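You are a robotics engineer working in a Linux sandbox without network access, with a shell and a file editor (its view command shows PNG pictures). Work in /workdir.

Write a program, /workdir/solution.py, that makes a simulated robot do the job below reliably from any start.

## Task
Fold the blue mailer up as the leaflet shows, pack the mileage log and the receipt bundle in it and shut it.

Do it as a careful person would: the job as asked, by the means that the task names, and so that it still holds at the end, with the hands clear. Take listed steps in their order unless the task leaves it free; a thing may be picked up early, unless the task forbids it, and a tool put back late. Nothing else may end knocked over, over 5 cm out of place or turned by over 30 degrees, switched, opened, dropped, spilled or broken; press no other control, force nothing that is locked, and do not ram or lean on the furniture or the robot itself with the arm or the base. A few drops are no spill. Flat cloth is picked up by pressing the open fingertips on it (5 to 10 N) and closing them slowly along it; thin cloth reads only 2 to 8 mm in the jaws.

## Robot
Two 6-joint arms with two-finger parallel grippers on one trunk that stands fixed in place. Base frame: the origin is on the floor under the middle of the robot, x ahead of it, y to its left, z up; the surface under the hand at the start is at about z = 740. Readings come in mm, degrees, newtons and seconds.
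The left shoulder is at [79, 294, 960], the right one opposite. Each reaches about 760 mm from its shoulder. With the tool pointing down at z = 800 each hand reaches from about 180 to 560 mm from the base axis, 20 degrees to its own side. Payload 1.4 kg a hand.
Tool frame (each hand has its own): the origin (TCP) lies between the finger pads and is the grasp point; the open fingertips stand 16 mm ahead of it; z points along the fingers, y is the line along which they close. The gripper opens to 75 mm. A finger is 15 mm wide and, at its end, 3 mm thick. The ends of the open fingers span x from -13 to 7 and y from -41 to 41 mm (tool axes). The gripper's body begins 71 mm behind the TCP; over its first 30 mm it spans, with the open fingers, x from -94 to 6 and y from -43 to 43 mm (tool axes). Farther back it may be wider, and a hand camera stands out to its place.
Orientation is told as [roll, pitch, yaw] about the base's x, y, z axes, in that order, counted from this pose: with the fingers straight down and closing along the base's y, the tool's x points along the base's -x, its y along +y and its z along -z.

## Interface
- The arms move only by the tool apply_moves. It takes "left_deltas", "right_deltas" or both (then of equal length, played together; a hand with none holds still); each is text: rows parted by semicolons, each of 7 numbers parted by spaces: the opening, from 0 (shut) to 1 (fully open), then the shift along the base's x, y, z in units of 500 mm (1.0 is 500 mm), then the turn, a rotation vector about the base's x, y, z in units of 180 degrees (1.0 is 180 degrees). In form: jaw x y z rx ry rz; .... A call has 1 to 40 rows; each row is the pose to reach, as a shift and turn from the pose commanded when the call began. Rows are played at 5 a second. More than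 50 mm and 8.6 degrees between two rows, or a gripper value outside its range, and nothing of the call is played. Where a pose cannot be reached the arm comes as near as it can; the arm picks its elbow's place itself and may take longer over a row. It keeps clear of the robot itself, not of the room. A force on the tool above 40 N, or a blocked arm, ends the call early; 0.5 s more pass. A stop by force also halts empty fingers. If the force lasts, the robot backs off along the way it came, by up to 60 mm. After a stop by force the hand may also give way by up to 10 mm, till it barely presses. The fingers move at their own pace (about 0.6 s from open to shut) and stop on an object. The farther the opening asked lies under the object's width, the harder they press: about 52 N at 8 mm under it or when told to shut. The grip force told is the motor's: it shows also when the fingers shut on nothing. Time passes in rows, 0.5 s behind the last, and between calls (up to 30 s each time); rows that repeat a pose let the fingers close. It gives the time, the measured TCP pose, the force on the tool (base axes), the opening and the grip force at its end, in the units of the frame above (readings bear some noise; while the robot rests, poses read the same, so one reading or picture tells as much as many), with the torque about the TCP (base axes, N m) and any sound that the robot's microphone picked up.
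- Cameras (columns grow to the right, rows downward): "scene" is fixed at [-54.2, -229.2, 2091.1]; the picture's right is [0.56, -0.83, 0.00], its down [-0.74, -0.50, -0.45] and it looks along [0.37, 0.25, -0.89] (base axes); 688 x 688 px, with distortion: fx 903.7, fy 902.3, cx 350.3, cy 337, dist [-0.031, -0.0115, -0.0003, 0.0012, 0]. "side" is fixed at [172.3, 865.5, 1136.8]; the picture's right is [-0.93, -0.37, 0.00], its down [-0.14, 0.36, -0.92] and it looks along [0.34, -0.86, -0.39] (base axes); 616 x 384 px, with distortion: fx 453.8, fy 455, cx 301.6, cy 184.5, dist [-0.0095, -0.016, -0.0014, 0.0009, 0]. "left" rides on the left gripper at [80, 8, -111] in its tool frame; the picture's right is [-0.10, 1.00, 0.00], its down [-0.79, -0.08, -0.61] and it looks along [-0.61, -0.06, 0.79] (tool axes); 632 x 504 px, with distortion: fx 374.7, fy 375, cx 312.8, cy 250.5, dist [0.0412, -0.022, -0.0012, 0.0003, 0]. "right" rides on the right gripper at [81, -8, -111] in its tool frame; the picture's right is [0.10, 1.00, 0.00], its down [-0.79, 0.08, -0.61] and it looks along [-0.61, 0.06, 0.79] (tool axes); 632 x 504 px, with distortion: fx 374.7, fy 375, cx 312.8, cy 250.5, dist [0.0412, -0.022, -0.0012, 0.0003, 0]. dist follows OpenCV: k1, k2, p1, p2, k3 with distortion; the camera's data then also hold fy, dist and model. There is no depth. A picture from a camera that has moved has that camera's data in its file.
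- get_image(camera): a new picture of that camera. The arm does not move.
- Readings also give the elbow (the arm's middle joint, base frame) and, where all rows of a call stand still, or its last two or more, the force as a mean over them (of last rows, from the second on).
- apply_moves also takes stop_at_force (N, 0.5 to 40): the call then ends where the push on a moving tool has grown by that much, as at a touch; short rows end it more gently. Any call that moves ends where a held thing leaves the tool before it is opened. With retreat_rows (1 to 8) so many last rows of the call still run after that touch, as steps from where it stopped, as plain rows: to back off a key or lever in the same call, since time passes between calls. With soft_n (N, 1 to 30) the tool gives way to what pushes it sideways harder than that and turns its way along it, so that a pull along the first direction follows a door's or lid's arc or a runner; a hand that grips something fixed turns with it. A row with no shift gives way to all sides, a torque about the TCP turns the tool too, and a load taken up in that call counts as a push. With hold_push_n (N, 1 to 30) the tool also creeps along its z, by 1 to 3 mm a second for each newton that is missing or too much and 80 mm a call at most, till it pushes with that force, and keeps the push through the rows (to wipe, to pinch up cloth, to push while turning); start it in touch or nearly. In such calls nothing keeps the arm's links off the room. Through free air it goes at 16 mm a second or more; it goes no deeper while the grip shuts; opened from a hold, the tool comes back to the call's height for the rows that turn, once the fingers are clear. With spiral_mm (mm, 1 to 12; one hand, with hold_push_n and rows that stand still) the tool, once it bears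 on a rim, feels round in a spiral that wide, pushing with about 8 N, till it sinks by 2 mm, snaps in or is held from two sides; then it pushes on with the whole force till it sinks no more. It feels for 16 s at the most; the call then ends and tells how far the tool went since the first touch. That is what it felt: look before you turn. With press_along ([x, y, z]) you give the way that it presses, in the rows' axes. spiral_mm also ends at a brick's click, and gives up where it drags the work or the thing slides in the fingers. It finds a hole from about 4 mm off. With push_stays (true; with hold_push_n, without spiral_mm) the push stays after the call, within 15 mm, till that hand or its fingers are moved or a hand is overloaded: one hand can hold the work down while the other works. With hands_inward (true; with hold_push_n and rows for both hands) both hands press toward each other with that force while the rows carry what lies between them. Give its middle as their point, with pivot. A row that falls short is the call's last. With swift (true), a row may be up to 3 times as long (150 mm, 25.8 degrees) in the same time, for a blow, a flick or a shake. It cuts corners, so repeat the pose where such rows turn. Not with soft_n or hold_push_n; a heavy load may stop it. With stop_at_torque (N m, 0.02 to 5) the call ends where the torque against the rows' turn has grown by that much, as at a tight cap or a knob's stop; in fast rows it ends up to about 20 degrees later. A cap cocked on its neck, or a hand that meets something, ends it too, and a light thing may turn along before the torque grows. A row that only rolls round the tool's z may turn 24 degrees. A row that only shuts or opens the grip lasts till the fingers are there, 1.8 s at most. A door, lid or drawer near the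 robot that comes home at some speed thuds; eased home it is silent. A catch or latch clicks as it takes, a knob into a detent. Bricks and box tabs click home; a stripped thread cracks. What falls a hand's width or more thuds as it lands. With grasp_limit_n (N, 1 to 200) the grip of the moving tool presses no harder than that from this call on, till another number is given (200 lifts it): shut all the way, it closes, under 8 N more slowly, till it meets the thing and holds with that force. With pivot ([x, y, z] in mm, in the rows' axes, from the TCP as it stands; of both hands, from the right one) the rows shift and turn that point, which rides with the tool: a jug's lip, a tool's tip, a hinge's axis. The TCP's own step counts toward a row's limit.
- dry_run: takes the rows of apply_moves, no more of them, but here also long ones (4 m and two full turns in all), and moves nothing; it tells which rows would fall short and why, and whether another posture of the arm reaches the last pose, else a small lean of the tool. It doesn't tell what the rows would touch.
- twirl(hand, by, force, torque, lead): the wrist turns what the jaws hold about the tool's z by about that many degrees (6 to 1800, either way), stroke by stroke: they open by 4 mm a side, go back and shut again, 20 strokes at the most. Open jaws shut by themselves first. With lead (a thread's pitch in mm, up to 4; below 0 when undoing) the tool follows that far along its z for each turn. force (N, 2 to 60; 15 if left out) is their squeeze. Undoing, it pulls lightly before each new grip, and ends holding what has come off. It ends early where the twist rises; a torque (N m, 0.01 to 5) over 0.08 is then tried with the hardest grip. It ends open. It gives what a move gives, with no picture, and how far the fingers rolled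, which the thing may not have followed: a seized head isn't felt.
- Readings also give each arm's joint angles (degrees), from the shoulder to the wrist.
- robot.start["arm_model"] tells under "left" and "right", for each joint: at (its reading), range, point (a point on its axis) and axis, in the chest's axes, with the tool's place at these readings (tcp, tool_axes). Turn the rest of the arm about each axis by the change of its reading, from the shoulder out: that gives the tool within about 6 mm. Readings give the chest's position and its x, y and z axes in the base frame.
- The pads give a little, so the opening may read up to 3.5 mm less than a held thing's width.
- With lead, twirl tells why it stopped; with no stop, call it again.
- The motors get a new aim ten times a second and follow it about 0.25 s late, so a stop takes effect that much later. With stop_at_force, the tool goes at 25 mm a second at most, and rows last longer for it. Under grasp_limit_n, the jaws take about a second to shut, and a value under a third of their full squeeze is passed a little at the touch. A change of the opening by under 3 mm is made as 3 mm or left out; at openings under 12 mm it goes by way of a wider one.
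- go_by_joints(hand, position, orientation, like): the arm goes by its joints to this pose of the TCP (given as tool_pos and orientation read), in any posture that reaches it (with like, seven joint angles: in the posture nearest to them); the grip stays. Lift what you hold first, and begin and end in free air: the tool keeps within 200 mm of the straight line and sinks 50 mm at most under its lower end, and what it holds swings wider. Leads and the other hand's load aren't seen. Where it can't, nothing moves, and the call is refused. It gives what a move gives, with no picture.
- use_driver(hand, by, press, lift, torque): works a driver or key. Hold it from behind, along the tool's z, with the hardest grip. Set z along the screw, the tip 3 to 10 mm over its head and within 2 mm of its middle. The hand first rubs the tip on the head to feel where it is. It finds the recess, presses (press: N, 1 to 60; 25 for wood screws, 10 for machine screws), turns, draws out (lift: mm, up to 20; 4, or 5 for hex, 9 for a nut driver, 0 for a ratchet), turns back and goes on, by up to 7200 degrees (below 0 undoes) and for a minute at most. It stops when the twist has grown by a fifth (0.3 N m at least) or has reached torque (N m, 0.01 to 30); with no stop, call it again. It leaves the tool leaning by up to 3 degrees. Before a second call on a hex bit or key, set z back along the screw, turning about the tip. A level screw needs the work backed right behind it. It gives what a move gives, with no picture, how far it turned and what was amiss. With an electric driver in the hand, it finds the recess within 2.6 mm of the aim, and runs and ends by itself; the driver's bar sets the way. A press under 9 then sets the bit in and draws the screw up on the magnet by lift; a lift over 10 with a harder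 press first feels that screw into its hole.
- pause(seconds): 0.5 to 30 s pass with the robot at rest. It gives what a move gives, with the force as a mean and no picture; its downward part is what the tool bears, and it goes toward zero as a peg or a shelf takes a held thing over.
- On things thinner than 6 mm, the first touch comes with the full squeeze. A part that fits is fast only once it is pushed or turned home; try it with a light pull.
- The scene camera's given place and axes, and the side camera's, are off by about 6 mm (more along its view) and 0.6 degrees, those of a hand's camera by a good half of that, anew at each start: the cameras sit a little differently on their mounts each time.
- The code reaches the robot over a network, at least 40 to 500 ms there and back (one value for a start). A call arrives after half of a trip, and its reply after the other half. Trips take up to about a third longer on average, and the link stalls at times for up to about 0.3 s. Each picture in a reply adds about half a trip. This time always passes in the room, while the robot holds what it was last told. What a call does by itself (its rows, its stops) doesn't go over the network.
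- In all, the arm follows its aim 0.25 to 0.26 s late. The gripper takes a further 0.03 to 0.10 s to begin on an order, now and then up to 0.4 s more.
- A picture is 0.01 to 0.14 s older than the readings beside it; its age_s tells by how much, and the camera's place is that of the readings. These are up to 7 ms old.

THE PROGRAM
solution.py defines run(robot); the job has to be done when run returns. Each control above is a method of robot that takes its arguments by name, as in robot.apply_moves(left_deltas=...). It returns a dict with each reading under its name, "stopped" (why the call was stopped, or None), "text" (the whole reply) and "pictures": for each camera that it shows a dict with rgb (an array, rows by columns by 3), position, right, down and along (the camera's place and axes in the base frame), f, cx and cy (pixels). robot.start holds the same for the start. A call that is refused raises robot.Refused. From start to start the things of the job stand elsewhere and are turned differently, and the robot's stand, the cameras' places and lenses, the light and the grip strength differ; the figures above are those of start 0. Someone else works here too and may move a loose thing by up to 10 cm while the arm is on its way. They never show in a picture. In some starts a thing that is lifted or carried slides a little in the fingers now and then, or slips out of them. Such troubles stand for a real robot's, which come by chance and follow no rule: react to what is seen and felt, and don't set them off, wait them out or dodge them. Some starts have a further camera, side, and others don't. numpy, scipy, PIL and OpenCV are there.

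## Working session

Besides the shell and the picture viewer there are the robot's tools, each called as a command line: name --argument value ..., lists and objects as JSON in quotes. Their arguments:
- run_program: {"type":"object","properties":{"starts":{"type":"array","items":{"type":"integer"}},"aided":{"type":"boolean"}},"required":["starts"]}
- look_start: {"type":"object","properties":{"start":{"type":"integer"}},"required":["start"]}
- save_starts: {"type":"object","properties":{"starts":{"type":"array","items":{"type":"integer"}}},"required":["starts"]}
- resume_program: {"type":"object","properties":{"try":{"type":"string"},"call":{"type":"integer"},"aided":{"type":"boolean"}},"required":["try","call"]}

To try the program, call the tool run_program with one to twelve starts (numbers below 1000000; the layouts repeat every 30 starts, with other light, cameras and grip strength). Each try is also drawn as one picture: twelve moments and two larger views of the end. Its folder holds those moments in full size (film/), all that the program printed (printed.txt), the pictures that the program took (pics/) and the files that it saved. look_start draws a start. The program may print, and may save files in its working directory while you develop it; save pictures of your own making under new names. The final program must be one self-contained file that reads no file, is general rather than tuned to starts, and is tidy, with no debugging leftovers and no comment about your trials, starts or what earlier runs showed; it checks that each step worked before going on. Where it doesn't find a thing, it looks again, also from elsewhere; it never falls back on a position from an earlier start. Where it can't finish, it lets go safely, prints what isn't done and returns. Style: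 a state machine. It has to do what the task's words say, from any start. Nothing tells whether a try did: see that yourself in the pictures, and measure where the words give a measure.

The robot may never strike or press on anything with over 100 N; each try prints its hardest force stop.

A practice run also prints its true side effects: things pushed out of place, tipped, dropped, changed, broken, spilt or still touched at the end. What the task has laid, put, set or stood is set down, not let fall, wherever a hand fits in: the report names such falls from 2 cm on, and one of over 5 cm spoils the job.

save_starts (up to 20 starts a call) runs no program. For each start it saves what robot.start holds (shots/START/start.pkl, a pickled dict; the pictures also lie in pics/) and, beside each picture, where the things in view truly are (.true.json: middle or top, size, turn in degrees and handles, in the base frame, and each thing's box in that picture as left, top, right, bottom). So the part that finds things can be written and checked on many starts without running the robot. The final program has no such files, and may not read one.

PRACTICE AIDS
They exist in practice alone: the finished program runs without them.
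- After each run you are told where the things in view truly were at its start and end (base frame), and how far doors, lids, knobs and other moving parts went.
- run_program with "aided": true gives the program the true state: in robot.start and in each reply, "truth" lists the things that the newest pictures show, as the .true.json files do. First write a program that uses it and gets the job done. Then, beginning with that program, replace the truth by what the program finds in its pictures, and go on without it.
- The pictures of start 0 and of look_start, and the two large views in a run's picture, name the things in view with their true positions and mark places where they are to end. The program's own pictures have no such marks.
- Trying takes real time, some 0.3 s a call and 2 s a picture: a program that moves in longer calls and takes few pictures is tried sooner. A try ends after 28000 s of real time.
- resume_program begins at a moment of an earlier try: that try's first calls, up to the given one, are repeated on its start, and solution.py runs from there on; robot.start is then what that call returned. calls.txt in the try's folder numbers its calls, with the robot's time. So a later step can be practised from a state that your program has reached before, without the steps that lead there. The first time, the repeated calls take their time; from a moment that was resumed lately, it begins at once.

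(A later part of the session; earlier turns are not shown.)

```bash
cd /workdir; ./bo 160 12 2>&1 | cut -c1-220 | head -120
```

```text
== 160_start160 t=826 l=92t=92
   >> 308.4 ['stopped in row 4 (left hand): LEFT']
== 160_start67 t=799 l=92t=94 t=95
   >> 104.4 ['stopped in row 2 (left hand): LEFT']
   >> 280.1 ['stopped in row 4 (left hand): LEFT']
!! tuck work work>work call 301 snap 75
Trouble in trying to fold the tuck flap: the check fails
== 160_start68
   >> 441.3 ['stopped in row 3 (right hand): LEFT']
!! tuck work work>work>fold_tuck>push_round call 293 snap 72
Trouble in trying to fold the tuck flap: the tuck flap does not fold
!! tuck work work>work>fold_tuck>push_round>go call 301 snap 76
Trouble in trying to fold the tuck flap: the right hand finds no clear way to [442.  95. 968.]
!! tuck work work>work>fold_tuck>push_round>go call 306 snap 80
Trouble in trying to fold the tuck flap: the right hand finds no clear way to [442.  95. 968.]
!! tuck work work>work>fold_tuck>push_round>go call 311 snap 84
Trouble in trying to fold the tuck flap: the right hand finds no clear way to [442.  95. 968.]
!! tuck work work>work>fold_tuck>push_round>go call 316 snap 88
Trouble in trying to fold the tuck flap: the right hand finds no clear way to [442.  95. 968.]
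Not done: fold the tuck flap, fold the left wing, shut the lid
== 160_start72 t=1006 l=92t=94
   >> 122.0 ['stopped in row 2 (left hand): LEFT']
!! llock work work>work>lock_wall>roll_strip call 121 snap 31
Trouble in trying to lock the left side: the fingers are not astride the wall
!! rears take_hold take_hold>hold_left_wall>pinch call 150 snap 38
Trouble in trying to turn in the right ears: the left fingers have shut on nothing
   >> 545.4 ['heard: click', 'stopped in row 16 (right hand): LEFT']
!! bundle work work>work>pack>pick call 268 snap 71
Trouble in trying to pack the receipt bundle: the fingers do not have the receipt bundle
!! bundle work work>work>pack>pick call 281 snap 77
Trouble in trying to pack the receipt bundle: the fingers do not have the receipt bundle
!! bundle work work>work>pack>pick call 294 snap 83
Trouble in trying to pack the receipt bundle: the fingers do not have the receipt bundle
== 160_start74
!! bw search search>search>calibrate call 23 snap 10
Trouble in trying to fold up the back wall: the blank has been moved
!! bw search search>search>calibrate call 49 snap 23
Trouble in trying to fold up the back wall: the blank has been moved
!! bw search search>search>calibrate call 75 snap 36
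Trouble in trying to fold up the back wall: the blank has been moved
!! bw search search>search>calibrate call 101 snap 49
Trouble in trying to fold up the back wall: the blank has been moved
!! bw search search>search>calibrate call 127 snap 62
Trouble in trying to fold up the back wall: the blank has been moved
Not done: fold up the back wall, fold up the front wall, turn in the left ears, raise the left side, lock the left side, turn in the right ears, raise the right side, loc
== 160_start79 t=739 l=92t=92
   >> 104.0 ['stopped in row 2 (left hand): LEFT']
   >> 278.1 ['stopped in row 4 (left hand): LEFT']
   >> 279.3 ['stopped in row 2 (left hand): LEFT']
== 160_start80 t=878 l=92t=95
   >> 508.9 ['stopped in row 3 (right hand): LEFT']
== 160_start81 t=768 l=92t=95
   >> 293.5 ['stopped in row 4 (left hand): LEFT']
== 160_start82 t=824 l=92t=94
   >> 118.3 ['stopped in row 2 (left hand): LEFT']
   >> 314.0 ['stopped in row 2 (left hand): LEFT']
== 160_start83
   >> 116.0 ['stopped in row 2 (left hand): LEFT']
!! llock work work>work>lock_wall>seat_tab>flatten_wall call 127 snap 31
Trouble in trying to lock the left side: the jaws do not flatten the wall
   >> 343.9 ['stopped in row 7 (left hand): LEFT']
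   >> 350.5 ['stopped in row 8 (left hand): LEFT']
!! llock work work>work>lock_wall>seat_tab>flatten_wall call 152 snap 36
Trouble in trying to lock the left side: the jaws do not flatten the wall
   >> 411.8 ['stopped in row 3 (left hand): LEFT']
   >> 417.4 ['stopped in row 10 (left hand): LEFT']
   >> 424.4 ['stopped in row 3 (left hand): LEFT']
   >> 441.1 ['stopped in row 4 (left hand): LEFT']
!! llock work work>work call 213 snap 41
== 160_start84 t=904 l=92t=91 t=94
   >> 122.5 ['stopped in row 4 (left hand): LEFT']
!! llock work work>work>lock_wall>seat_tab>flatten_wall call 128 snap 31
Trouble in trying to lock the left side: the jaws do not flatten the wall
   >> 360.7 ['stopped in row 7 (left hand): LEFT']
   >> 368.0 ['stopped in row 7 (left hand): LEFT']
!! llock work work>work>lock_wall>seat_tab>flatten_wall call 153 snap 36
Trouble in trying to lock the left side: the jaws do not flatten the wall
== 160_start85 t=872 l=91t=95 t=95
   >> 448.3 ['stopped in row 3 (right hand): LEFT']
!! tuck work work>work>fold_tuck>push_round call 287 snap 70
Trouble in trying to fold the tuck flap: the tuck flap does not fold
!! tuck work work>work>fold_tuck>push_round call 314 snap 75
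Trouble in trying to fold the tuck flap: the tuck flap does not fold
   >> 817.0 ['stopped in row 4 (left hand): LEFT']
```

```bash
cd /workdir; cat src/f_machine.py; cat dev/dv.py; cat bo
```

```text
# ---------------------------------------------------------------- the state machine

Step = namedtuple('Step', 'name hold work args', defaults=((),))
PLAN = [
    Step('fold up the back wall', Holding.hold_base, Folding.fold_back_wall),
    Step('fold up the front wall', Holding.hold_base, Folding.fold_front_wall),
    Step('turn in the left ears', Holding.hold_front_wall, Folding.fold_ears, ['left']),
    Step('raise the left side', Holding.hold_front_wall, Folding.raise_strip, ['left']),
    Step('lock the left side', Holding.hold_front_wall, Folding.lock_wall, ['left']),
    Step('turn in the right ears', Holding.hold_left_wall, Folding.fold_ears, ['right']),
    Step('raise the right side', Holding.hold_left_wall, Folding.raise_strip, ['right']),
    Step('lock the right side', Holding.hold_left_wall, Folding.lock_wall, ['right']),
    Step('press the left side home', Holding.hold_left_wall, Folding.press_left_side),
    Step('pack the mileage log', Holding.stand_to_pack, Packing.pack, [ITEMS[0], 0]),
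    Step('pack the receipt bundle', Holding.stand_to_pack, Packing.pack, [ITEMS[1], THICK]),
    Step('fold the right wing', Holding.hold_lid, Shutting.fold_wing, ['right']),
    Step('fold the tuck flap', Holding.hold_lid, Shutting.fold_tuck),
    Step('fold the left wing', Holding.hold_front, Shutting.fold_wing, ['left']),
    Step('shut the lid', Holding.stand_to_shut, Shutting.shut_lid)]
TRIES = 5


class Job(Shutting):
    """Each state returns the next one. A trouble leads to back_off, to release or, after too many, to give_up."""

    def __init__(self, robot):
        super().__init__(robot)
        self.plan, self.troubles, self.calibrated = list(PLAN), 0, False
        self.setbacks = (Trouble, robot.Refused, ValueError, ArithmeticError)  # the last two: geometry without a solution

    def run(self, state=None):
        state = state or self.begin
        while state:
            try:
                state = state()
            except self.setbacks as trouble:
                state = self.react(state, trouble)

    def react(self, state, trouble):
        print(f'Trouble in trying to {self.plan[0].name}: {trouble}')
        self.troubles += 1
        if self.troubles >= TRIES:
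            return self.give_up
        # What is still pinched in the air is not let go at the first doubt.
        aloft = self.hold == Holding.hold_base and self.width('right') > 1 and self.troubles < 3
        keeps_hold = state == self.work and self.hold and (aloft or not isinstance(trouble, Lost))
        return self.back_off if keeps_hold else self.release

    def begin(self):
        self.move(step=40, turn=8, **{hand: [self.parked(hand)._replace(width=FULL_WIDTH)] for hand in HANDS})
        return self.search

    def search(self):
        if not self.calibrated:
            self.belief = Belief(self.arms)
        self.find_mailer()
        self.park(*HANDS)
        if not self.calibrated:
            self.calibrate()
            self.calibrated = True
        if self.plan[0].work == Folding.fold_front_wall and self.belief.angle('front wall') > 35:
            self.plan.pop(0)
        return self.take_hold

    def take_hold(self):
        hold = self.plan[0].hold
        if hold != self.hold:
            self.hold = None
            hold(self)
            self.hold = hold
        return self.work

    def work(self):
        step = self.plan[0]
        if not step.work(self, *step.args):
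            raise Trouble('the check fails')
        self.plan.pop(0)
        self.troubles = 0
        return self.take_hold if self.plan else self.finish

    def back_off(self):
        """The working hand gets clear, the holding one stays."""
        for hand in HANDS:
            if hand != self.holder:
                self.withdraw(hand)
        return self.take_hold

    def clear_hands(self):
        self.hold = None
        for hand in sorted(HANDS, key=lambda hand: hand == self.holder):
            with contextlib.suppress(*self.setbacks):
                if hand == self.holder:
                    self.lay_down()
            with contextlib.suppress(*self.setbacks):
                self.withdraw(hand)
        self.carry_with(None)
        if self.belief.angle('front wall') > 35 and self.belief.angle('left inner wall') < 80:
            self.belief.expect('front wall', 66, 8)

    def release(self):
        self.clear_hands()
        return self.search

    def give_up(self):
        self.clear_hands()
        print('Not done:', ', '.join(step.name for step in self.plan))

    def finish(self):
        print('The mailer is folded, packed and shut.')


def run(robot):
    Job(robot).run()
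from core import *
import sys,pickle,os,time,glob,traceback
np.set_printoptions(precision=1,suppress=True,linewidth=200)
FAKE=False
def short(n): return ''.join(w[0] for w in n.split())
TAGS='bw fw lears lraise llock rears rraise rlock home log bundle rwing tuck lwing shut'.split()
class Spy:
    """logs truth and odd texts"""
    def __init__(s,robot): s.calls=0; s.robot=robot; s.Refused=robot.Refused; s.start=robot.start; s.truth={}; s.fresh=[]; s.take(robot.start,True)
    def take(s,r,quiet=False):
        if r.get('truth'):
            s.fresh=[t['name'].replace('blue mailer ','') for t in r['truth']]; s.truth.update(zip(s.fresh,r['truth']))
        if 'left_tool_pos' in r:
            s.r=r; extra=[l[:150].replace('; the commanded pose is now the measured one','').replace('the held thing left the tool','LEFT') for l in r['text'].split('\n') if l and not l.startswith(('t:','left_','right_','chest','left joints','right joints','stops so far'))]
            if extra and not quiet: print('   >>',r['t'],extra)
        elif 'heard' in str(r.get('text')): print('   >> (pic)',[l for l in r['text'].split('\n') if 'heard' in l])
        return r
    def __getattr__(s,n):
        f=getattr(s.robot,n)
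        def call(**k):
            s.calls+=1; return s.take(f(**k))
        return call
    def angles(s):
        m=s.truth.get('blue mailer')
        if not m: return ''
        return f"box {np.round(m['centre']).astype(int).tolist()} {m['yaw']+90:.0f} tilt {m['tilt']} "+' '.join(f"{short(n)}={s.truth[n]['now']:.0f}" for n in CREASES if n in s.fresh and abs(s.truth[n]['now'])>.9)
class Dev(Job):
    until=None
    def __init__(s,robot):
        s.n=0; s.spy=Spy(robot); super().__init__(s.spy)
    def dump(s,data,cam,tag,**more):
        s.n+=1
        pickle.dump(dict(data,cam=cam,tag=tag,read={k:v for k,v in s.reading.items() if k not in('pictures','truth','text')},truth=dict(s.spy.truth),fresh=s.spy.fresh,x=s.belief.x.copy(),cov=s.belief.cov.copy(),slack=s.belief.slack.copy(),anchor=s.belief.anchor.copy(),root=s.belief.root,**more),open(f'snap_{s.n:03d}_{cam}.pkl','wb'))
    def picture(s,camera,tag=''):
        pic=super().picture(camera)
        s.dump(dict(rgb=pic.rgb,position=pic.pose[:3,3],right=pic.pose[:3,0],down=pic.pose[:3,1],along=pic.pose[:3,2],f=pic.focal[0],fy=pic.focal[1],cx=pic.centre[0],cy=pic.centre[1],dist=pic.dist),camera,tag,hidden=np.packbits(pic.hidden),joints=pic.joints,mount=pic.mount,width=pic.width,own=True); return pic
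    def look(s,camera,*a,**k):
        seen=None
        try: seen=super().look(camera,*a,**k); return seen
        finally:
            B=s.belief.mailer(); T=s.spy.truth
            err=' '.join(f"{short(n)}{s.belief.angle(n)-T[n]['now']:+.0f}" for n in CREASES if n in s.spy.fresh and abs(s.belief.angle(n)-T[n]['now'])>7)
            print(f"  look {s.n} {camera} {seen.met if seen else '-'}/{seen.due if seen else '-'} at {put(B,[0,0,1.5])} {heading(B[:3,0]):.0f} tilt {np.degrees(np.arccos(min(1,B[2,2]))):.0f}",' '.join(f'{short(n)}={a:.0f}' for n,a in s.belief.angles().items() if abs(a)>2),'| TRUE',s.spy.angles(),'| ERR '+err if err else '')
    def snap(s,tag,*cams):
        for c in cams or('side',):
            try: s.dump(s.listen(s.spy.get_image(camera=c))['pictures'][c],c,tag)
            except s.robot.Refused: pass
        print(f"[{tag}] t={s.reading['t']:.0f}",s.spy.angles())
    def move(s,**k):
        super().move(**k)
        f=sys._getframe(1).f_code.co_name
        if not FAKE and (f=='flatten_wall' and k['step']==3 or f=='seat_tab' and k.get('step')==3):
            h=[h for h in HANDS if h in k][0]; r=s.reading
            print(f"  {f[:4]} {h} t={r['t']} cmd={s.told[h].width:.1f} w={s.width(h)} G={r[h+'_gripper_force']} Fz={r[h+'_ft_force'][2]} tip={s.tip_on_mailer(h)} clicks={s.clicks}")
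    def peek(s,cam='side'): s.listen(s.spy.get_image(camera=cam))
    def say(s,tag,*hands,at=TIP):
        o=''; B=s.belief.mailer()
        for h in hands: o+=f" | {h[0].upper()} tip {put(inv(B)@s.tool(h),at)} F {B[:3,:3].T@np.array(s.reading.get(h+'_mean force',s.reading[h+'_ft_force']))} w {s.width(h)}"
        print(f' {tag}',s.spy.angles(),o)
    def trust(s):
        for n in CREASES:
            if n in s.spy.truth: s.belief.expect(n,s.spy.truth[n]['now'],1)
    def tag(s): return TAGS[len(PLAN)-len(s.plan)] if s.plan else 'end'
    def work(s):
        tag=s.tag(); s.save('pre_'+tag)
        nxt=super().work(); s.snap(tag,'scene')
        return None if tag==s.until else nxt
    def search(s):
        nxt=super().search(); s.save('search_'+s.tag()); return nxt
    def react(s,state,trouble):
        print('!!',s.tag(),state.__name__,'>'.join(f.name for f in traceback.extract_tb(trouble.__traceback__)[1:]),'call',s.spy.calls,'snap',s.n+1)
        s.snap('TROUBLE','scene','left','right','side'); s.save(f'trouble{s.spy.calls}')
        return super().react(state,trouble)
    def save(s,tag):
        if os.path.exists(f'state_{tag}.pkl'): tag+=f'_{s.spy.calls}'
        d={k:v for k,v in s.__dict__.items() if k not in('robot','spy','until','setbacks') and not callable(v)}; d['reading']={k:v for k,v in s.reading.items() if k!='pictures'}
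        d['plan']=len(s.plan); d['hold']=s.hold and s.hold.__name__
        pickle.dump((d,s.spy.calls,s.spy.truth),open(f'state_{tag}.pkl','wb')); print('CP',tag,'call',s.spy.calls,'t',s.reading['t'])
    @classmethod
    def load(cls,robot,run,tag):
        s=cls.__new__(cls); s.robot=s.spy=Spy(robot); Job.__init__(s,s.spy)
        d,s.spy.calls,s.spy.truth=pickle.load(open(glob.glob(f'/workdir/runs/{run}*/state_{tag}.pkl')[0],'rb')); s.__dict__.update(d)
        s.plan=PLAN[len(PLAN)-d['plan']:]; s.hold=d['hold'] and getattr(Holding,d['hold'])
        return s
def _truth_pose(s,item):
    t=s.spy.truth.get(item.name); return t and np.array(t['centre'],float)
def _see_item(s,camera,item,*a,**k):
    pose=Job.see_item(s,camera,item,*a,**k); c=_truth_pose(s,item)
    if c is not None: print(f'  item {s.n} {camera} {item.name[:7]}',None if pose is None else put(inv(pose),c)-[0,0,8],'' if item.name in s.spy.fresh else 'stale', 'in box',put(inv(flat(*s.spy.truth['blue mailer']['centre'][:2],s.spy.truth['blue mailer']['yaw']+90)),c) if c[1]>20 else '')
    return pose
def _seen_grip(s,item,grip):
    new=Job.seen_grip(s,item,grip); c=_truth_pose(s,item)
    if c is not None: print(f'  held {s.n} {item.name[:7]} moved',(new-grip)[:3,3],'truth in new frame',put(new@inv(s.tool('right')),c)-[0,0,8],'' if item.name in s.spy.fresh else 'stale')
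    return new
Dev.see_item=_see_item; Dev.seen_grip=_seen_grip
def _watch_lid(s):
    r=Job.watch_lid(s); T=s.spy.truth
    if 'lid' in T: print('  watch seen %.0f/%.0f'%r,'true %.0f/%.0f'%(T['lid']['now'],T['tuck flap']['now']),s.belief.mailer()[:2,3],np.array(T['blue mailer']['centre'][:2]),'w',s.width('left'),'F',s.reading['left_ft_force'])
    return r
Dev.watch_lid=_watch_lid
#!/bin/bash
for r in /workdir/runs/$1_*; do echo == $(basename $r) $(grep '^\[shut\]' $r/log.txt | tail -1 | grep -o 't=[0-9]* \| l=[0-9]*' | tr -d '\n'); grep -v '^  look\|^CP\|^\[\|^  flat\|^  seat\|^  item\|^  held\|^  watch\|^The mailer is' $r/log.txt | grep -v "heard: click'\]" | cut -c1-170 | head -${2:-10}; done
```

```bash
cd /workdir; sed -n 1,470p src/e_steps.py
```

```text
# ---------------------------------------------------------------- finding and holding the mailer

LEAFLET_SLOPE = 0.65  # the leaflet behind the work leans back by this much for its height
# Where the mailer is put for each part of the work, so that both arms reach it and it is clear of the tray.
HANDOVER = frame(rot(EZ * 55) @ rot(EY * 6), [365, 130, 950])
LID_HANDOVER = frame(rot(EZ * 33) @ rot(EY * 13), [345, 168, 922])
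ALOFT = frame(rot(EZ * 86) @ rot(EY * -5) @ rot(EX * 62), [395, 25, 1155])
EAR_PLACE = {'left': flat(372, 238, 10), 'right': flat(363, 254, -21)}
ROLL_PLACE = {'left': flat(370, 238, 4), 'right': flat(365, 150, 0)}
STRIP_OFFER = {'left': flat(360, 110, 12, TABLE + 90) @ about(-48 * EY, EX * 20),
               'right': flat(360, 190, -8, TABLE + 60) @ about(80 * EY, EX * -20)}
PACKING_PLACE = flat(343, 134, -3)
SHUTTING_PLACE = flat(395, 138, 9)
# The right hand on the base, and on the front wall as that lies flat; the hands at the sides of the lid as that lies flat.
FROM_FRONT = aim([0, 0, 0], EX, x=-EY)[:3, :3]
FRONT_GRIP = aim([-WALL_X - 16, -48, CARD / 2], [cos(30), sin(30), 0], x=-EY)
FROM_SIDE = {'left': aim([0, 0, 0], [-sin(38), -cos(38), 0], x=EX)[:3, :3],
             'right': aim([0, 0, 0], [-sin(22), cos(22), 0], x=-EX)[:3, :3]}


def folded(name, angle):
    return unfolded({name: angle})[name]


class Holding(Rig):
    def viewpoints(self, hand):
        """The scene camera, and then a hand's camera from one place after another."""
        yield 'scene'
        for out in (310, 160, 440, 235, 375):
            way = Way(frame(lean(14, 180, SIDE[hand] * 135), [265, SIDE[hand] * out, 1000]), FULL_WIDTH)
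            if self.reaches(hand, way) and self.route(hand, way):
                self.go(hand, way)
                yield hand

    def find_mailer(self):
        for camera in self.viewpoints('left'):
            picture, belief = self.picture(camera), self.belief.copy()
            pose = flat(350, 100, 0)
            for reach in (400, 60):
                pose = find_outline(picture, belief.camera(picture), belief.angles(), pose[:3, 3], reach)
            belief.lay_mailer(8, 3, pose)
            belief, seen = belief.after(picture, 8 if camera == 'scene' else 25)
            if seen.met > max(25, 0.55 * seen.due):
                self.belief = belief
                return
        raise Trouble('the mailer is nowhere to be seen')

    def calibrate(self):
        """Learns where hands and cameras truly are, from views of the flat blank."""
        behind = grid((-40, 560), (0, 280))
        leaflet = max(self.card()[:, 0].max() + 10, 480)
        self.room = np.c_[leaflet + LEAFLET_SLOPE * behind[:, 1], behind + [0, TABLE]]
        base = self.belief.mailer()
        over = flat(np.clip(base[0, 3], 300, 360), base[1, 3], heading(base[:3, 0]) / 2)
        for hand, s in SIDE.items():
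            views = 0
            for place, z, x in (((10, s * 20, 170), (0, -s * 0.15, -1), (-0.3, s, 0)),
                                ((30, s * 70, 110), (0.1, -s * 0.1, -1), (-1, s * 0.3, 0)),
                                ((-10, s * 30, 90), (0, -s * 0.5, -1), (0, s, 0))):
                self.go_any(hand, [Way(over @ aim(np.add(place, [0, s * 60 * k, 0]), np.add(z, [0.4 * k, -s * k, 0]), x=x))
                                   for k in (0, 0.2, 0.4, 0.6, 0.8, 1)])
                picture = self.picture(hand)
                self.belief.see_fingertips(picture)
                belief, seen = self.belief.first_fit(picture)
                if seen.share() > 0.65:
                    self.belief, views = belief, views + 1
            self.park(hand)
            if views < 2:
                raise Lost(f'the {hand} camera does not show the blank where it should be')
        seen = self.belief.fit(self.picture('scene'), 4)
        if seen.met < 0.8 * seen.due - 20:
            raise Lost('the blank has been moved')

    def tip_on_mailer(self, hand, point=TIP):
        return put(inv(self.belief.mailer()) @ self.tool(hand), point)

    def lid(self):
        return self.belief.mailer() @ unfolded(self.belief.angles())['lid']

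    def held_at(self, place, front=90):
        """The way of the hand that carries the mailer, with the base at a place."""
        return Way(place @ unfolded({'front wall': front})[self.belief.root] @ inv(self.held))

    def press_down(self):
        """The hand that has put the mailer on the table keeps it there."""
        way = self.goal[self.holder]
        if self.holder == 'left':
            self.grip('left', 16)
            self.grip('left', 0)
        self.move(hold=1, **{self.holder: [pressing(way, -8 * EZ)]})
        self.belief.expect('front wall', 89, 1.5)
        self.belief.lay_mailer(4, 2)
        self.held = None

    def shift(self, place, panel='base'):
        self.relax(self.holder)
        self.carry_with(self.holder, panel)
        self.move(**{self.holder: [self.held_at(pose) for pose in
                                   (frame(p=8 * EZ) @ self.belief.mailer(), frame(p=8 * EZ) @ place, place)]})

    def let_go(self, hand, width=30, back=70):
        self.relax(hand)
        self.grip(hand, max(width, self.told[hand].width))
        if self.holder == hand:
            self.carry_with(None)
            self.belief.lay_mailer(3, 2)
        ways = [drawn_back(self.goal[hand], length) for length in range(10, back + 1, 10)]
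        self.move(**{hand: [self.goal[hand], *itertools.takewhile(lambda way: self.reaches(hand, way, 1.5), ways)][-1:]})

    def take_by_slot(self):
        """Puts the left fingertips into a tab's slot and spreads them."""
        def clear(R):
            return hand_gap(self.at([0, SLOT_Y, -5], R).pose, 0, TRUNK) > 25

        def tap(y):
            way = self.at([-1, y, CARD + 1.3], R, 0)
            self.move(step=6, hold=1, left=[raised(way, 7), way, pressing(way, -5 * EZ)])
            return self.tip_on_mailer('left')[2]

        R = next(filter(clear, (lean(tilt, 0, 180) for tilt in range(10, 40))), lean(40, 0, 180))
        self.go('left', self.at([0, SLOT_Y, 28], R, 0))
        self.belief.lay_mailer(2, 1)
        self.look('scene')
        self.look('left')
        level = tap(68)
        for off in (0, 1, -1, 2, -2, 3, -3, 4, -4, 5, -5):
            if tap(SLOT_Y + 1 + off) < level - 1.6:
                return self.spread_in_slot(self.goal['left'])
        raise Trouble('the fingertips do not find the slot')

    def spread_in_slot(self, way):
        """The push has to go on growing while the fingers spread, or the arm lets it off. A jolt may cut this short."""
        for _ in range(3):
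            with contextlib.suppress(Trouble):
                self.move(hold=1, left=[pressing(way, -13 * EZ)])
                self.move(hold=4, left=[pressing(way._replace(width=12), -14 * EZ)])
                break
        if self.width('left') > 4:
            raise Trouble('the fingertips slid out of the slot')
        self.carry_with('left')

    def lift_blank(self):
        """Draws the blank out from under the trunk with its far end raised, clear of the leaflet."""
        start, near = self.belief.mailer(), self.card()[:, 0].min()
        out = max(0, 188 - near)
        tilt = 9 + out / 9

        def tipped(angle, ahead, height):
            return frame(p=[ahead, 0, height]) @ about([near, 0, TABLE], -angle * EY) @ start

        self.carry(tipped(0, 0, 6), tipped(tilt / 2, out / 4, 16), tipped(tilt, out, 20), step=8)
        self.carry(tipped(tilt, out, 60), tipped(5, 205 - near, 150), HANDOVER, step=15, turn=4)

    def pinch_base(self):
        self.belief.loosen(Belief.PLACE, [2, 2, 2, 2, 2, 1])
        self.look('left')
        self.move(step=30, right=[self.at([-130, -30, 25], FROM_FRONT, 50), self.at([-120, 0, CARD / 2], FROM_FRONT, 50)])
        self.move(hold=1, right=[self.at([x, 0, CARD / 2], FROM_FRONT, 24) for x in (-50, -26)])
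        self.pinch('right')
        self.carry_with('right')

    def leave_slot(self):
        """The fingertips are wedged in the slot: rocking pries them out."""
        way = self.goal['left']
        for angle in (16, 24, 32, 40):
            self.move(step=6, hold=1, left=[raised(way._replace(pose=way.pose @ about(TIP, EX * angle)), angle / 2.4)])
            if self.width('left') > 5:
                return self.move(left=[drawn_back(self.goal['left'], 30)])
        raise Trouble('the fingertips stay in the slot')

    def pinch_lid(self):
        """The left fingers reach across the wing onto the lid."""
        grip = frame(FROM_SIDE['left'], [138, 50, CARD / 2] - FROM_SIDE['left'] @ TIP)
        self.go('left', drawn_back(Way(self.lid() @ grip, 36), 95))
        self.look('scene')
        self.look('left')
        self.move(step=10, hold=1, left=[Way(self.lid() @ grip)])
        self.pinch('left')
        self.carry_with('left', 'lid')

    def pinch_front(self):
        """The right fingers reach down the front wall of the finished tray."""
        R = lean(15, -90, -90)
        self.go('right', self.at([-56, -62, 85], R, 36))
        self.look('scene')
        self.look('right')
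        self.move(step=10, hold=1, right=[self.at([-55, -52, 50], R), self.at([-53, -45, 24], R), self.at([-WALL_X, -42, 11], R, 20)])
        self.pinch('right')
        self.carry_with('right', 'base')

    def astride(self, hand, height, width, tilt=27):
        """The fingers astride a side wall."""
        return self.at([-16 - 0.6 * (27 - tilt) + 0.3 * max(0, 25 - height), SIDE[hand] * EAR_Y, height], lean(tilt, 180, 180), width)

    # The holds that the steps ask for.

    def hold_base(self):
        """The right hand holds the base in the air, from the front. It stands ready, for the slot's hold doesn't last."""
        lies_flat = self.belief.angle('back wall') < 25
        self.go('right', Way((HANDOVER if lies_flat else LID_HANDOVER) @ frame(FROM_FRONT, [-146, -170, 140]), 50))
        if lies_flat:
            self.take_by_slot()
            self.lift_blank()
            self.pinch_base()
            self.leave_slot()
        else:
            self.pinch_lid()
            self.carry_with('left', 'base')
            self.carry(frame(p=30 * EZ) @ self.belief.mailer(), flat(345, 140, 25, TABLE + 45), LID_HANDOVER, step=15, turn=4)
            self.pinch_base()
            self.grip('left', 36)
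            self.carry(self.belief.mailer() @ frame(p=-90 * EY))

    def hold_front_wall(self):
        """The right hand holds the loose front wall upright, with the base on the table."""
        def way(width):
            return Way(self.belief.mailer() @ folded('front wall', self.belief.angle('front wall')) @ FRONT_GRIP, width)

        if not self.holder:
            self.go('right', drawn_back(way(40), 75))
            self.measure('right', 'front wall', 50, 65, 80)
            self.move(step=10, hold=1, right=[way(30)])
            self.pinch('right')
            self.carry_with('right', 'front wall')
            self.shift(EAR_PLACE['left'], 'front wall')
        else:
            self.move(step=15, turn=4, right=[self.held_at(frame(p=height * EZ) @ EAR_PLACE['left'], front)
                                              for height, front in ((130, 56), (55, 56), (10, 78), (0, 90))])
        self.press_down()
        self.look('scene')

    def hold_left_wall(self):
        """The left hand holds the finished left wall, with the base on the table."""
        self.go('left', self.astride('left', 85, 34, 19))
        self.look('left')
        self.move(hold=1, left=[self.astride('left', 70, 34, 19), self.astride('left', 25, 34, 19)])
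        self.pinch('left', 4)
        relieved = self.holder
        self.carry_with('left', 'base')
        if relieved:
            self.let_go('right', 24)
            self.park('right')
        self.shift(EAR_PLACE['right'])
        self.press_down()
        self.look('scene')

    def stand_at(self, place):
        self.park(*(hand for hand in HANDS if hand != self.holder))
        if np.any(np.greater(apart(self.belief.mailer(), place), (16, 7))):
            if not self.holder:
                self.pinch_front()
            self.shift(place)
        if self.holder:
            self.let_go(self.holder)
            self.park(*HANDS)
        self.look('scene')

    def stand_to_pack(self):
        self.stand_at(PACKING_PLACE)

    def stand_to_shut(self):
        self.stand_at(SHUTTING_PLACE)

    def hold_lid(self):
        self.stand_to_pack()
        self.pinch_lid()
        self.move(left=[pressing(self.goal['left'], -3 * EZ)])

    def hold_front(self):
        self.stand_to_pack()
        self.pinch_front()
        self.move(hold=1, right=[pressing(self.goal['right'], -8 * EZ)])

    # Getting clear after a trouble.

    def withdraw(self, hand):
        """Takes a hand out of whatever it is at, and parks it."""
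        if hand == 'right' and self.load:
            self.put_back()
        with contextlib.suppress(Trouble):
            if hand_gap(self.tool(hand), self.width(hand), self.card()) < 20 or hand == self.holder:
                self.let_go(hand, min(self.width(hand) + 20, FULL_WIDTH), 90)
        self.park(hand)

    def put_back(self):
        item, picked = self.load
        self.move(step=20, right=[raised(self.goal['right'], max(0, picked.pose[2, 3] + 100 - self.goal['right'].pose[2, 3])),
                                  raised(picked, 100)])
        self.move(step=8, hold=1, right=[picked])
        self.grip('right', item.breadth + 14)
        self.load = None
        self.move(right=[raised(self.goal['right'], 70)])

    def lay_down(self):
        """Brings the carried mailer as near to the table as the hand can take it and still draw out."""
        hand = self.holder
        self.carry_with(hand, 'base')
        height, places = self.belief.mailer()[2, 3], []
        if height > TABLE + 12:
            points = np.vstack([card_points(self.belief.angles()), put(inv(self.held), hand_points(20))])
            for pitch, yaw, x in itertools.product((0, 15, 30, 40), (0, 20), (330, 365)):
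                place = flat(x, 150, yaw) @ frame(rot(EY * pitch))
                far, _, up = put(place, points).T
                lowest = TABLE + np.max(TABLE + np.maximum(0, far - self.room[:, 0].min() - 20) / LEAFLET_SLOPE - up)
                places += [flat(x, 150, yaw, z) @ frame(rot(EY * pitch)) for z in np.arange(lowest, height, 20)]
            for place in sorted(places, key=lambda place: place[2, 3]):
                ways = [raised(self.held_at(place), min(height - place[2, 3], 100)), self.held_at(place)]
                if all(self.reaches(hand, way) for way in (drawn_back(ways[1]._replace(width=60), 90), *ways)):
                    self.move(step=15, turn=4, **{hand: ways})
                    break
        if hand == 'left' and self.told['left'].width > self.width('left') + 5:
            self.leave_slot()
        elif self.belief.mailer()[2, 3] > TABLE + 12:
            self.grip(hand, 60)


# ---------------------------------------------------------------- folding the walls

STRIP = ('outer wall', 'wall top', 'inner wall')
SETTING_TIME = 5  # seconds for which a crease is held, so that it keeps its fold
# How a hand leans at an ear at three fold angles; where it pushes, up the wall and out; how far it folds the ear.
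EAR_PUSHES = {
    ('left', 'back'): ({-36: (52, 125, 230), 60: (56, 139, 205), 155: (64, 143, 195)}, (28, 33), 151),
    ('left', 'front'): ({0: (47, 103, 120), 60: (43, 107, 124), 155: (49, 85, 83)}, (-26, 31), 148),
    ('right', 'back'): ({-36: (67, -86, 1), 60: (46, -105, -53), 155: (44, -129, -85)}, (27, 32), 153),
    ('right', 'front'): ({0: (33, -70, -84), 60: (42, -87, -94), 155: (40, -89, -84)}, (-27, 32), 148)}


def front_wall_pose(angle):
    """Where the front wall is held while the base is turned up against it by this angle."""
    s = angle / 135
    return frame(rot(EZ * (44 + 22 * s)) @ rot(EY * (30 - 8 * s)) @ rot(EX * (33 + 16 * s)), [425, 40, 975])


class Folding(Holding):
    """A crease springs back by two fifths, so each is folded well past its place. The steps return whether they worked."""

    def present(self, pose):
        self.park('left')
        self.carry(pose, step=15, turn=4)
        self.belief.loosen(Belief.PLACE, [3, 3, 3, 2, 2, 2])

    def round_back_crease(self, place, angle, gap=0):
        """One fingertip folds the back wall while the other comes to lie under the base, till the jaws squeeze both."""
        along, inward = fold_axes('back wall', angle)
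        slope = np.interp(angle, [0, 110], [47, 12])
        upper = [WALL_X, 20, CARD / 2] + 44 * along - (CARD / 2 + gap) * inward
        width = (upper[2] + np.interp(angle, [0, 90, 125, 138], [25, 14, 10, 0])) / cos(slope)
        push = place[:3, :3] @ inward * np.interp(angle, [0, 15, 130, 145], [0, 6, 6, 3]) * (gap == 0)
        pose = place @ aim(upper, [-cos(slope), 0, sin(slope)], x=-EY, at=pad(1, width))
        return (Way(pose, width, [(push, pad(1, width))]),
                self.goal['right']._replace(loads=[(-push, put(self.held, upper))]))

    def turn_back_wall(self, place, angles, gap=0):
        """Returns the place to aim at next, which makes up for how far the arms gave way."""
        left, right = zip(*[self.round_back_crease(place, angle, gap) for angle in angles])
        self.move(left=left, right=right, step=12, turn=6, hold=1)
        lag = put(self.belief.mailer() @ inv(place) @ left[-1].pose, TIP) - put(self.tool('left'), TIP)
        return frame(p=0.7 * lag) @ place

    def fold_back_wall(self):
        self.present(ALOFT)
        self.look('scene')
        self.go('left', drawn_back(self.round_back_crease(self.belief.mailer(), 0, 14)[0], 45))
        self.look('left')
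        place = start = self.belief.mailer()
        self.turn_back_wall(place, (0,), 14)
        for angles in ((0, 15, 30), (45, 60), (75, 90), (105, 115), (130,), (138,), (148,)):
            place = self.turn_back_wall(place, angles)
            self.belief.expect('back wall', 0.6 * angles[-1], 8)
        for _ in range(2):
            lever = WALL_X - self.tip_on_mailer('left', pad(1, self.width('left')))[0]
            self.grip('left', 2 + lever * 0.5)
        self.wait(SETTING_TIME)
        self.turn_back_wall(place, (140, 125), 1)
        self.turn_back_wall(start, (110, 95, 85), 8)
        self.belief.expect('back wall', 87, 6)
        for hand in HANDS:
            self.belief.expect(hand + ' back ear', -28, 8)
        self.move(left=[drawn_back(self.goal['left'], 70)])
        self.present(front_wall_pose(0))
        self.measure('scene', 'back wall', 75, 60, 45, 25, 5)
        return self.belief.angle('back wall') > 65

    def strip_way(self, hand, outer, place=None, y=133, width=0, slant=20):
        """A hand that pinches the side strip from its end."""
        s, place = SIDE[hand], self.belief.mailer() if place is None else place
        grip = aim([-16, s * y, CARD / 2], [sin(slant), -s * cos(slant), 0], x=-EX)
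        return Way(place @ folded(hand + ' outer wall', outer) @ grip, width)

    def turn_front_wall(self, angles, strip):
        self.move(step=12, turn=5, right=[Way(front_wall_pose(a) @ inv(self.held)) for a in angles],
                  left=[Way(front_wall_pose(a) @ inv(folded('front wall', a)) @ strip) for a in angles])
        self.belief.expect('front wall', angles[-1], 5)

    def fold_front_wall(self):
        """The left hand takes the blank by its strip, the right one moves to the front wall, and they fold it between them."""
        self.present(front_wall_pose(0))
        self.look('scene')
        self.go('left', self.strip_way('left', 0, y=230, width=50, slant=0))
        self.look('left')
        self.move(step=10, hold=1, left=[self.strip_way('left', 0, y=y, width=width, slant=0) for y, width in ((185, 50), (135, 26))])
        self.pinch('left')
        self.hold = None
        self.carry_with('left')
        self.grip('right', 16)
        self.move(step=8, hold=1, right=[Way(self.belief.mailer() @ folded('front wall', self.belief.angle('front wall')) @ FRONT_GRIP)])
        self.pinch('right')
        self.carry_with('right', 'front wall')
        strip = inv(self.belief.mailer()) @ self.goal['left'].pose
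        farthest = min(106, 186 - self.belief.angle('back wall'))  # beyond it the lid would meet the right wrist
        self.turn_front_wall((10, 30, 50, 70, 90, farthest), strip)
        self.wait(SETTING_TIME)
        self.turn_front_wall((80, 56), strip)
        self.belief.expect('back wall', 78, 6)
        self.grip('left', 30)
        self.move(step=15, left=[drawn_back(self.goal['left'], 90)])
        self.park('left')
        self.belief.loosen(Belief.PLACE, [3, 3, 3, 2, 2, 2])
        self.measure('scene', 'front wall', 45, 30, 10)
        return self.belief.angle('front wall') > 35

    def ear_way(self, hand, wall, angle, gap=0):
        leans, (up, out), _ = EAR_PUSHES[hand, wall]
        spot = [up + math.copysign(WALL_X, up), SIDE[hand] * (EAR_Y + out)]
        return self.against(f'{hand} {wall} ear', angle, spot, lean(*blend(leans, angle)), gap)

    def fold_ear(self, hand, wall):
        name = f'{hand} {wall} ear'
        self.go(hand, drawn_back(self.ear_way(hand, wall, self.belief.angle(name), 10), 35))
        self.look(hand)
        start = self.belief.angle(name)
        self.move(step=8, **{hand: [self.ear_way(hand, wall, start, 10)]
                             + [self.ear_way(hand, wall, a) for a in np.linspace(start, EAR_PUSHES[hand, wall][2], 11)]})
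        self.wait(SETTING_TIME)
        self.move(step=8, **{hand: [self.ear_way(hand, wall, 120), raised(self.ear_way(hand, wall, 85), 5),
                                    raised(self.ear_way(hand, wall, 85), 50)]})
        self.belief.expect(name, 92, 5)
        self.look(hand, [{name: 70}, {name: 45}, {name: start}, {'back wall': self.belief.angle('back wall') - 8}])

    def fold_ears(self, hand):
        def loose():
            return [wall for wall in ('back', 'front') if self.belief.angle(f'{hand} {wall} ear') < 72]

        for wall in loose():
            self.fold_ear(hand, wall)
        self.park(hand)
        return not loose()

    def raise_strip(self, hand):
        """The other hand lifts the mailer to offer the strip, which is pinched and stood up as it is put back."""
        other, name, place = OTHER[hand], hand + ' outer wall', ROLL_PLACE[hand]
        self.relax(other)
        self.carry_with(other, 'front wall' if hand == 'left' else 'base')
        start = self.belief.mailer()
        self.move(hold=1, **{other: [self.held_at(frame(p=15 * EZ) @ start, 80), self.held_at(frame(p=70 * EZ) @ start, 58),
                                     self.held_at(STRIP_OFFER[hand], 45)]})
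        if hand == 'left':
            self.belief.expect('front wall', 50, 8)
        self.belief.loosen(Belief.PLACE, [4, 4, 4, 2, 2, 2])
        self.look('scene')
        outer = self.belief.angle(name)
        self.go(hand, self.strip_way(hand, outer, y=225, width=50))
        self.look(hand)
        here = self.belief.mailer()
        self.move(step=10, hold=1, **{hand: [self.strip_way(hand, outer, y=190, width=50), self.strip_way(hand, outer, width=24)]})
        self.pinch(hand)
        stages = [(between(here, place, 0.3), 55, 25), (frame(p=30 * EZ) @ place, 70, 55), (place, 78, 75), (place, 90, 88)]
```

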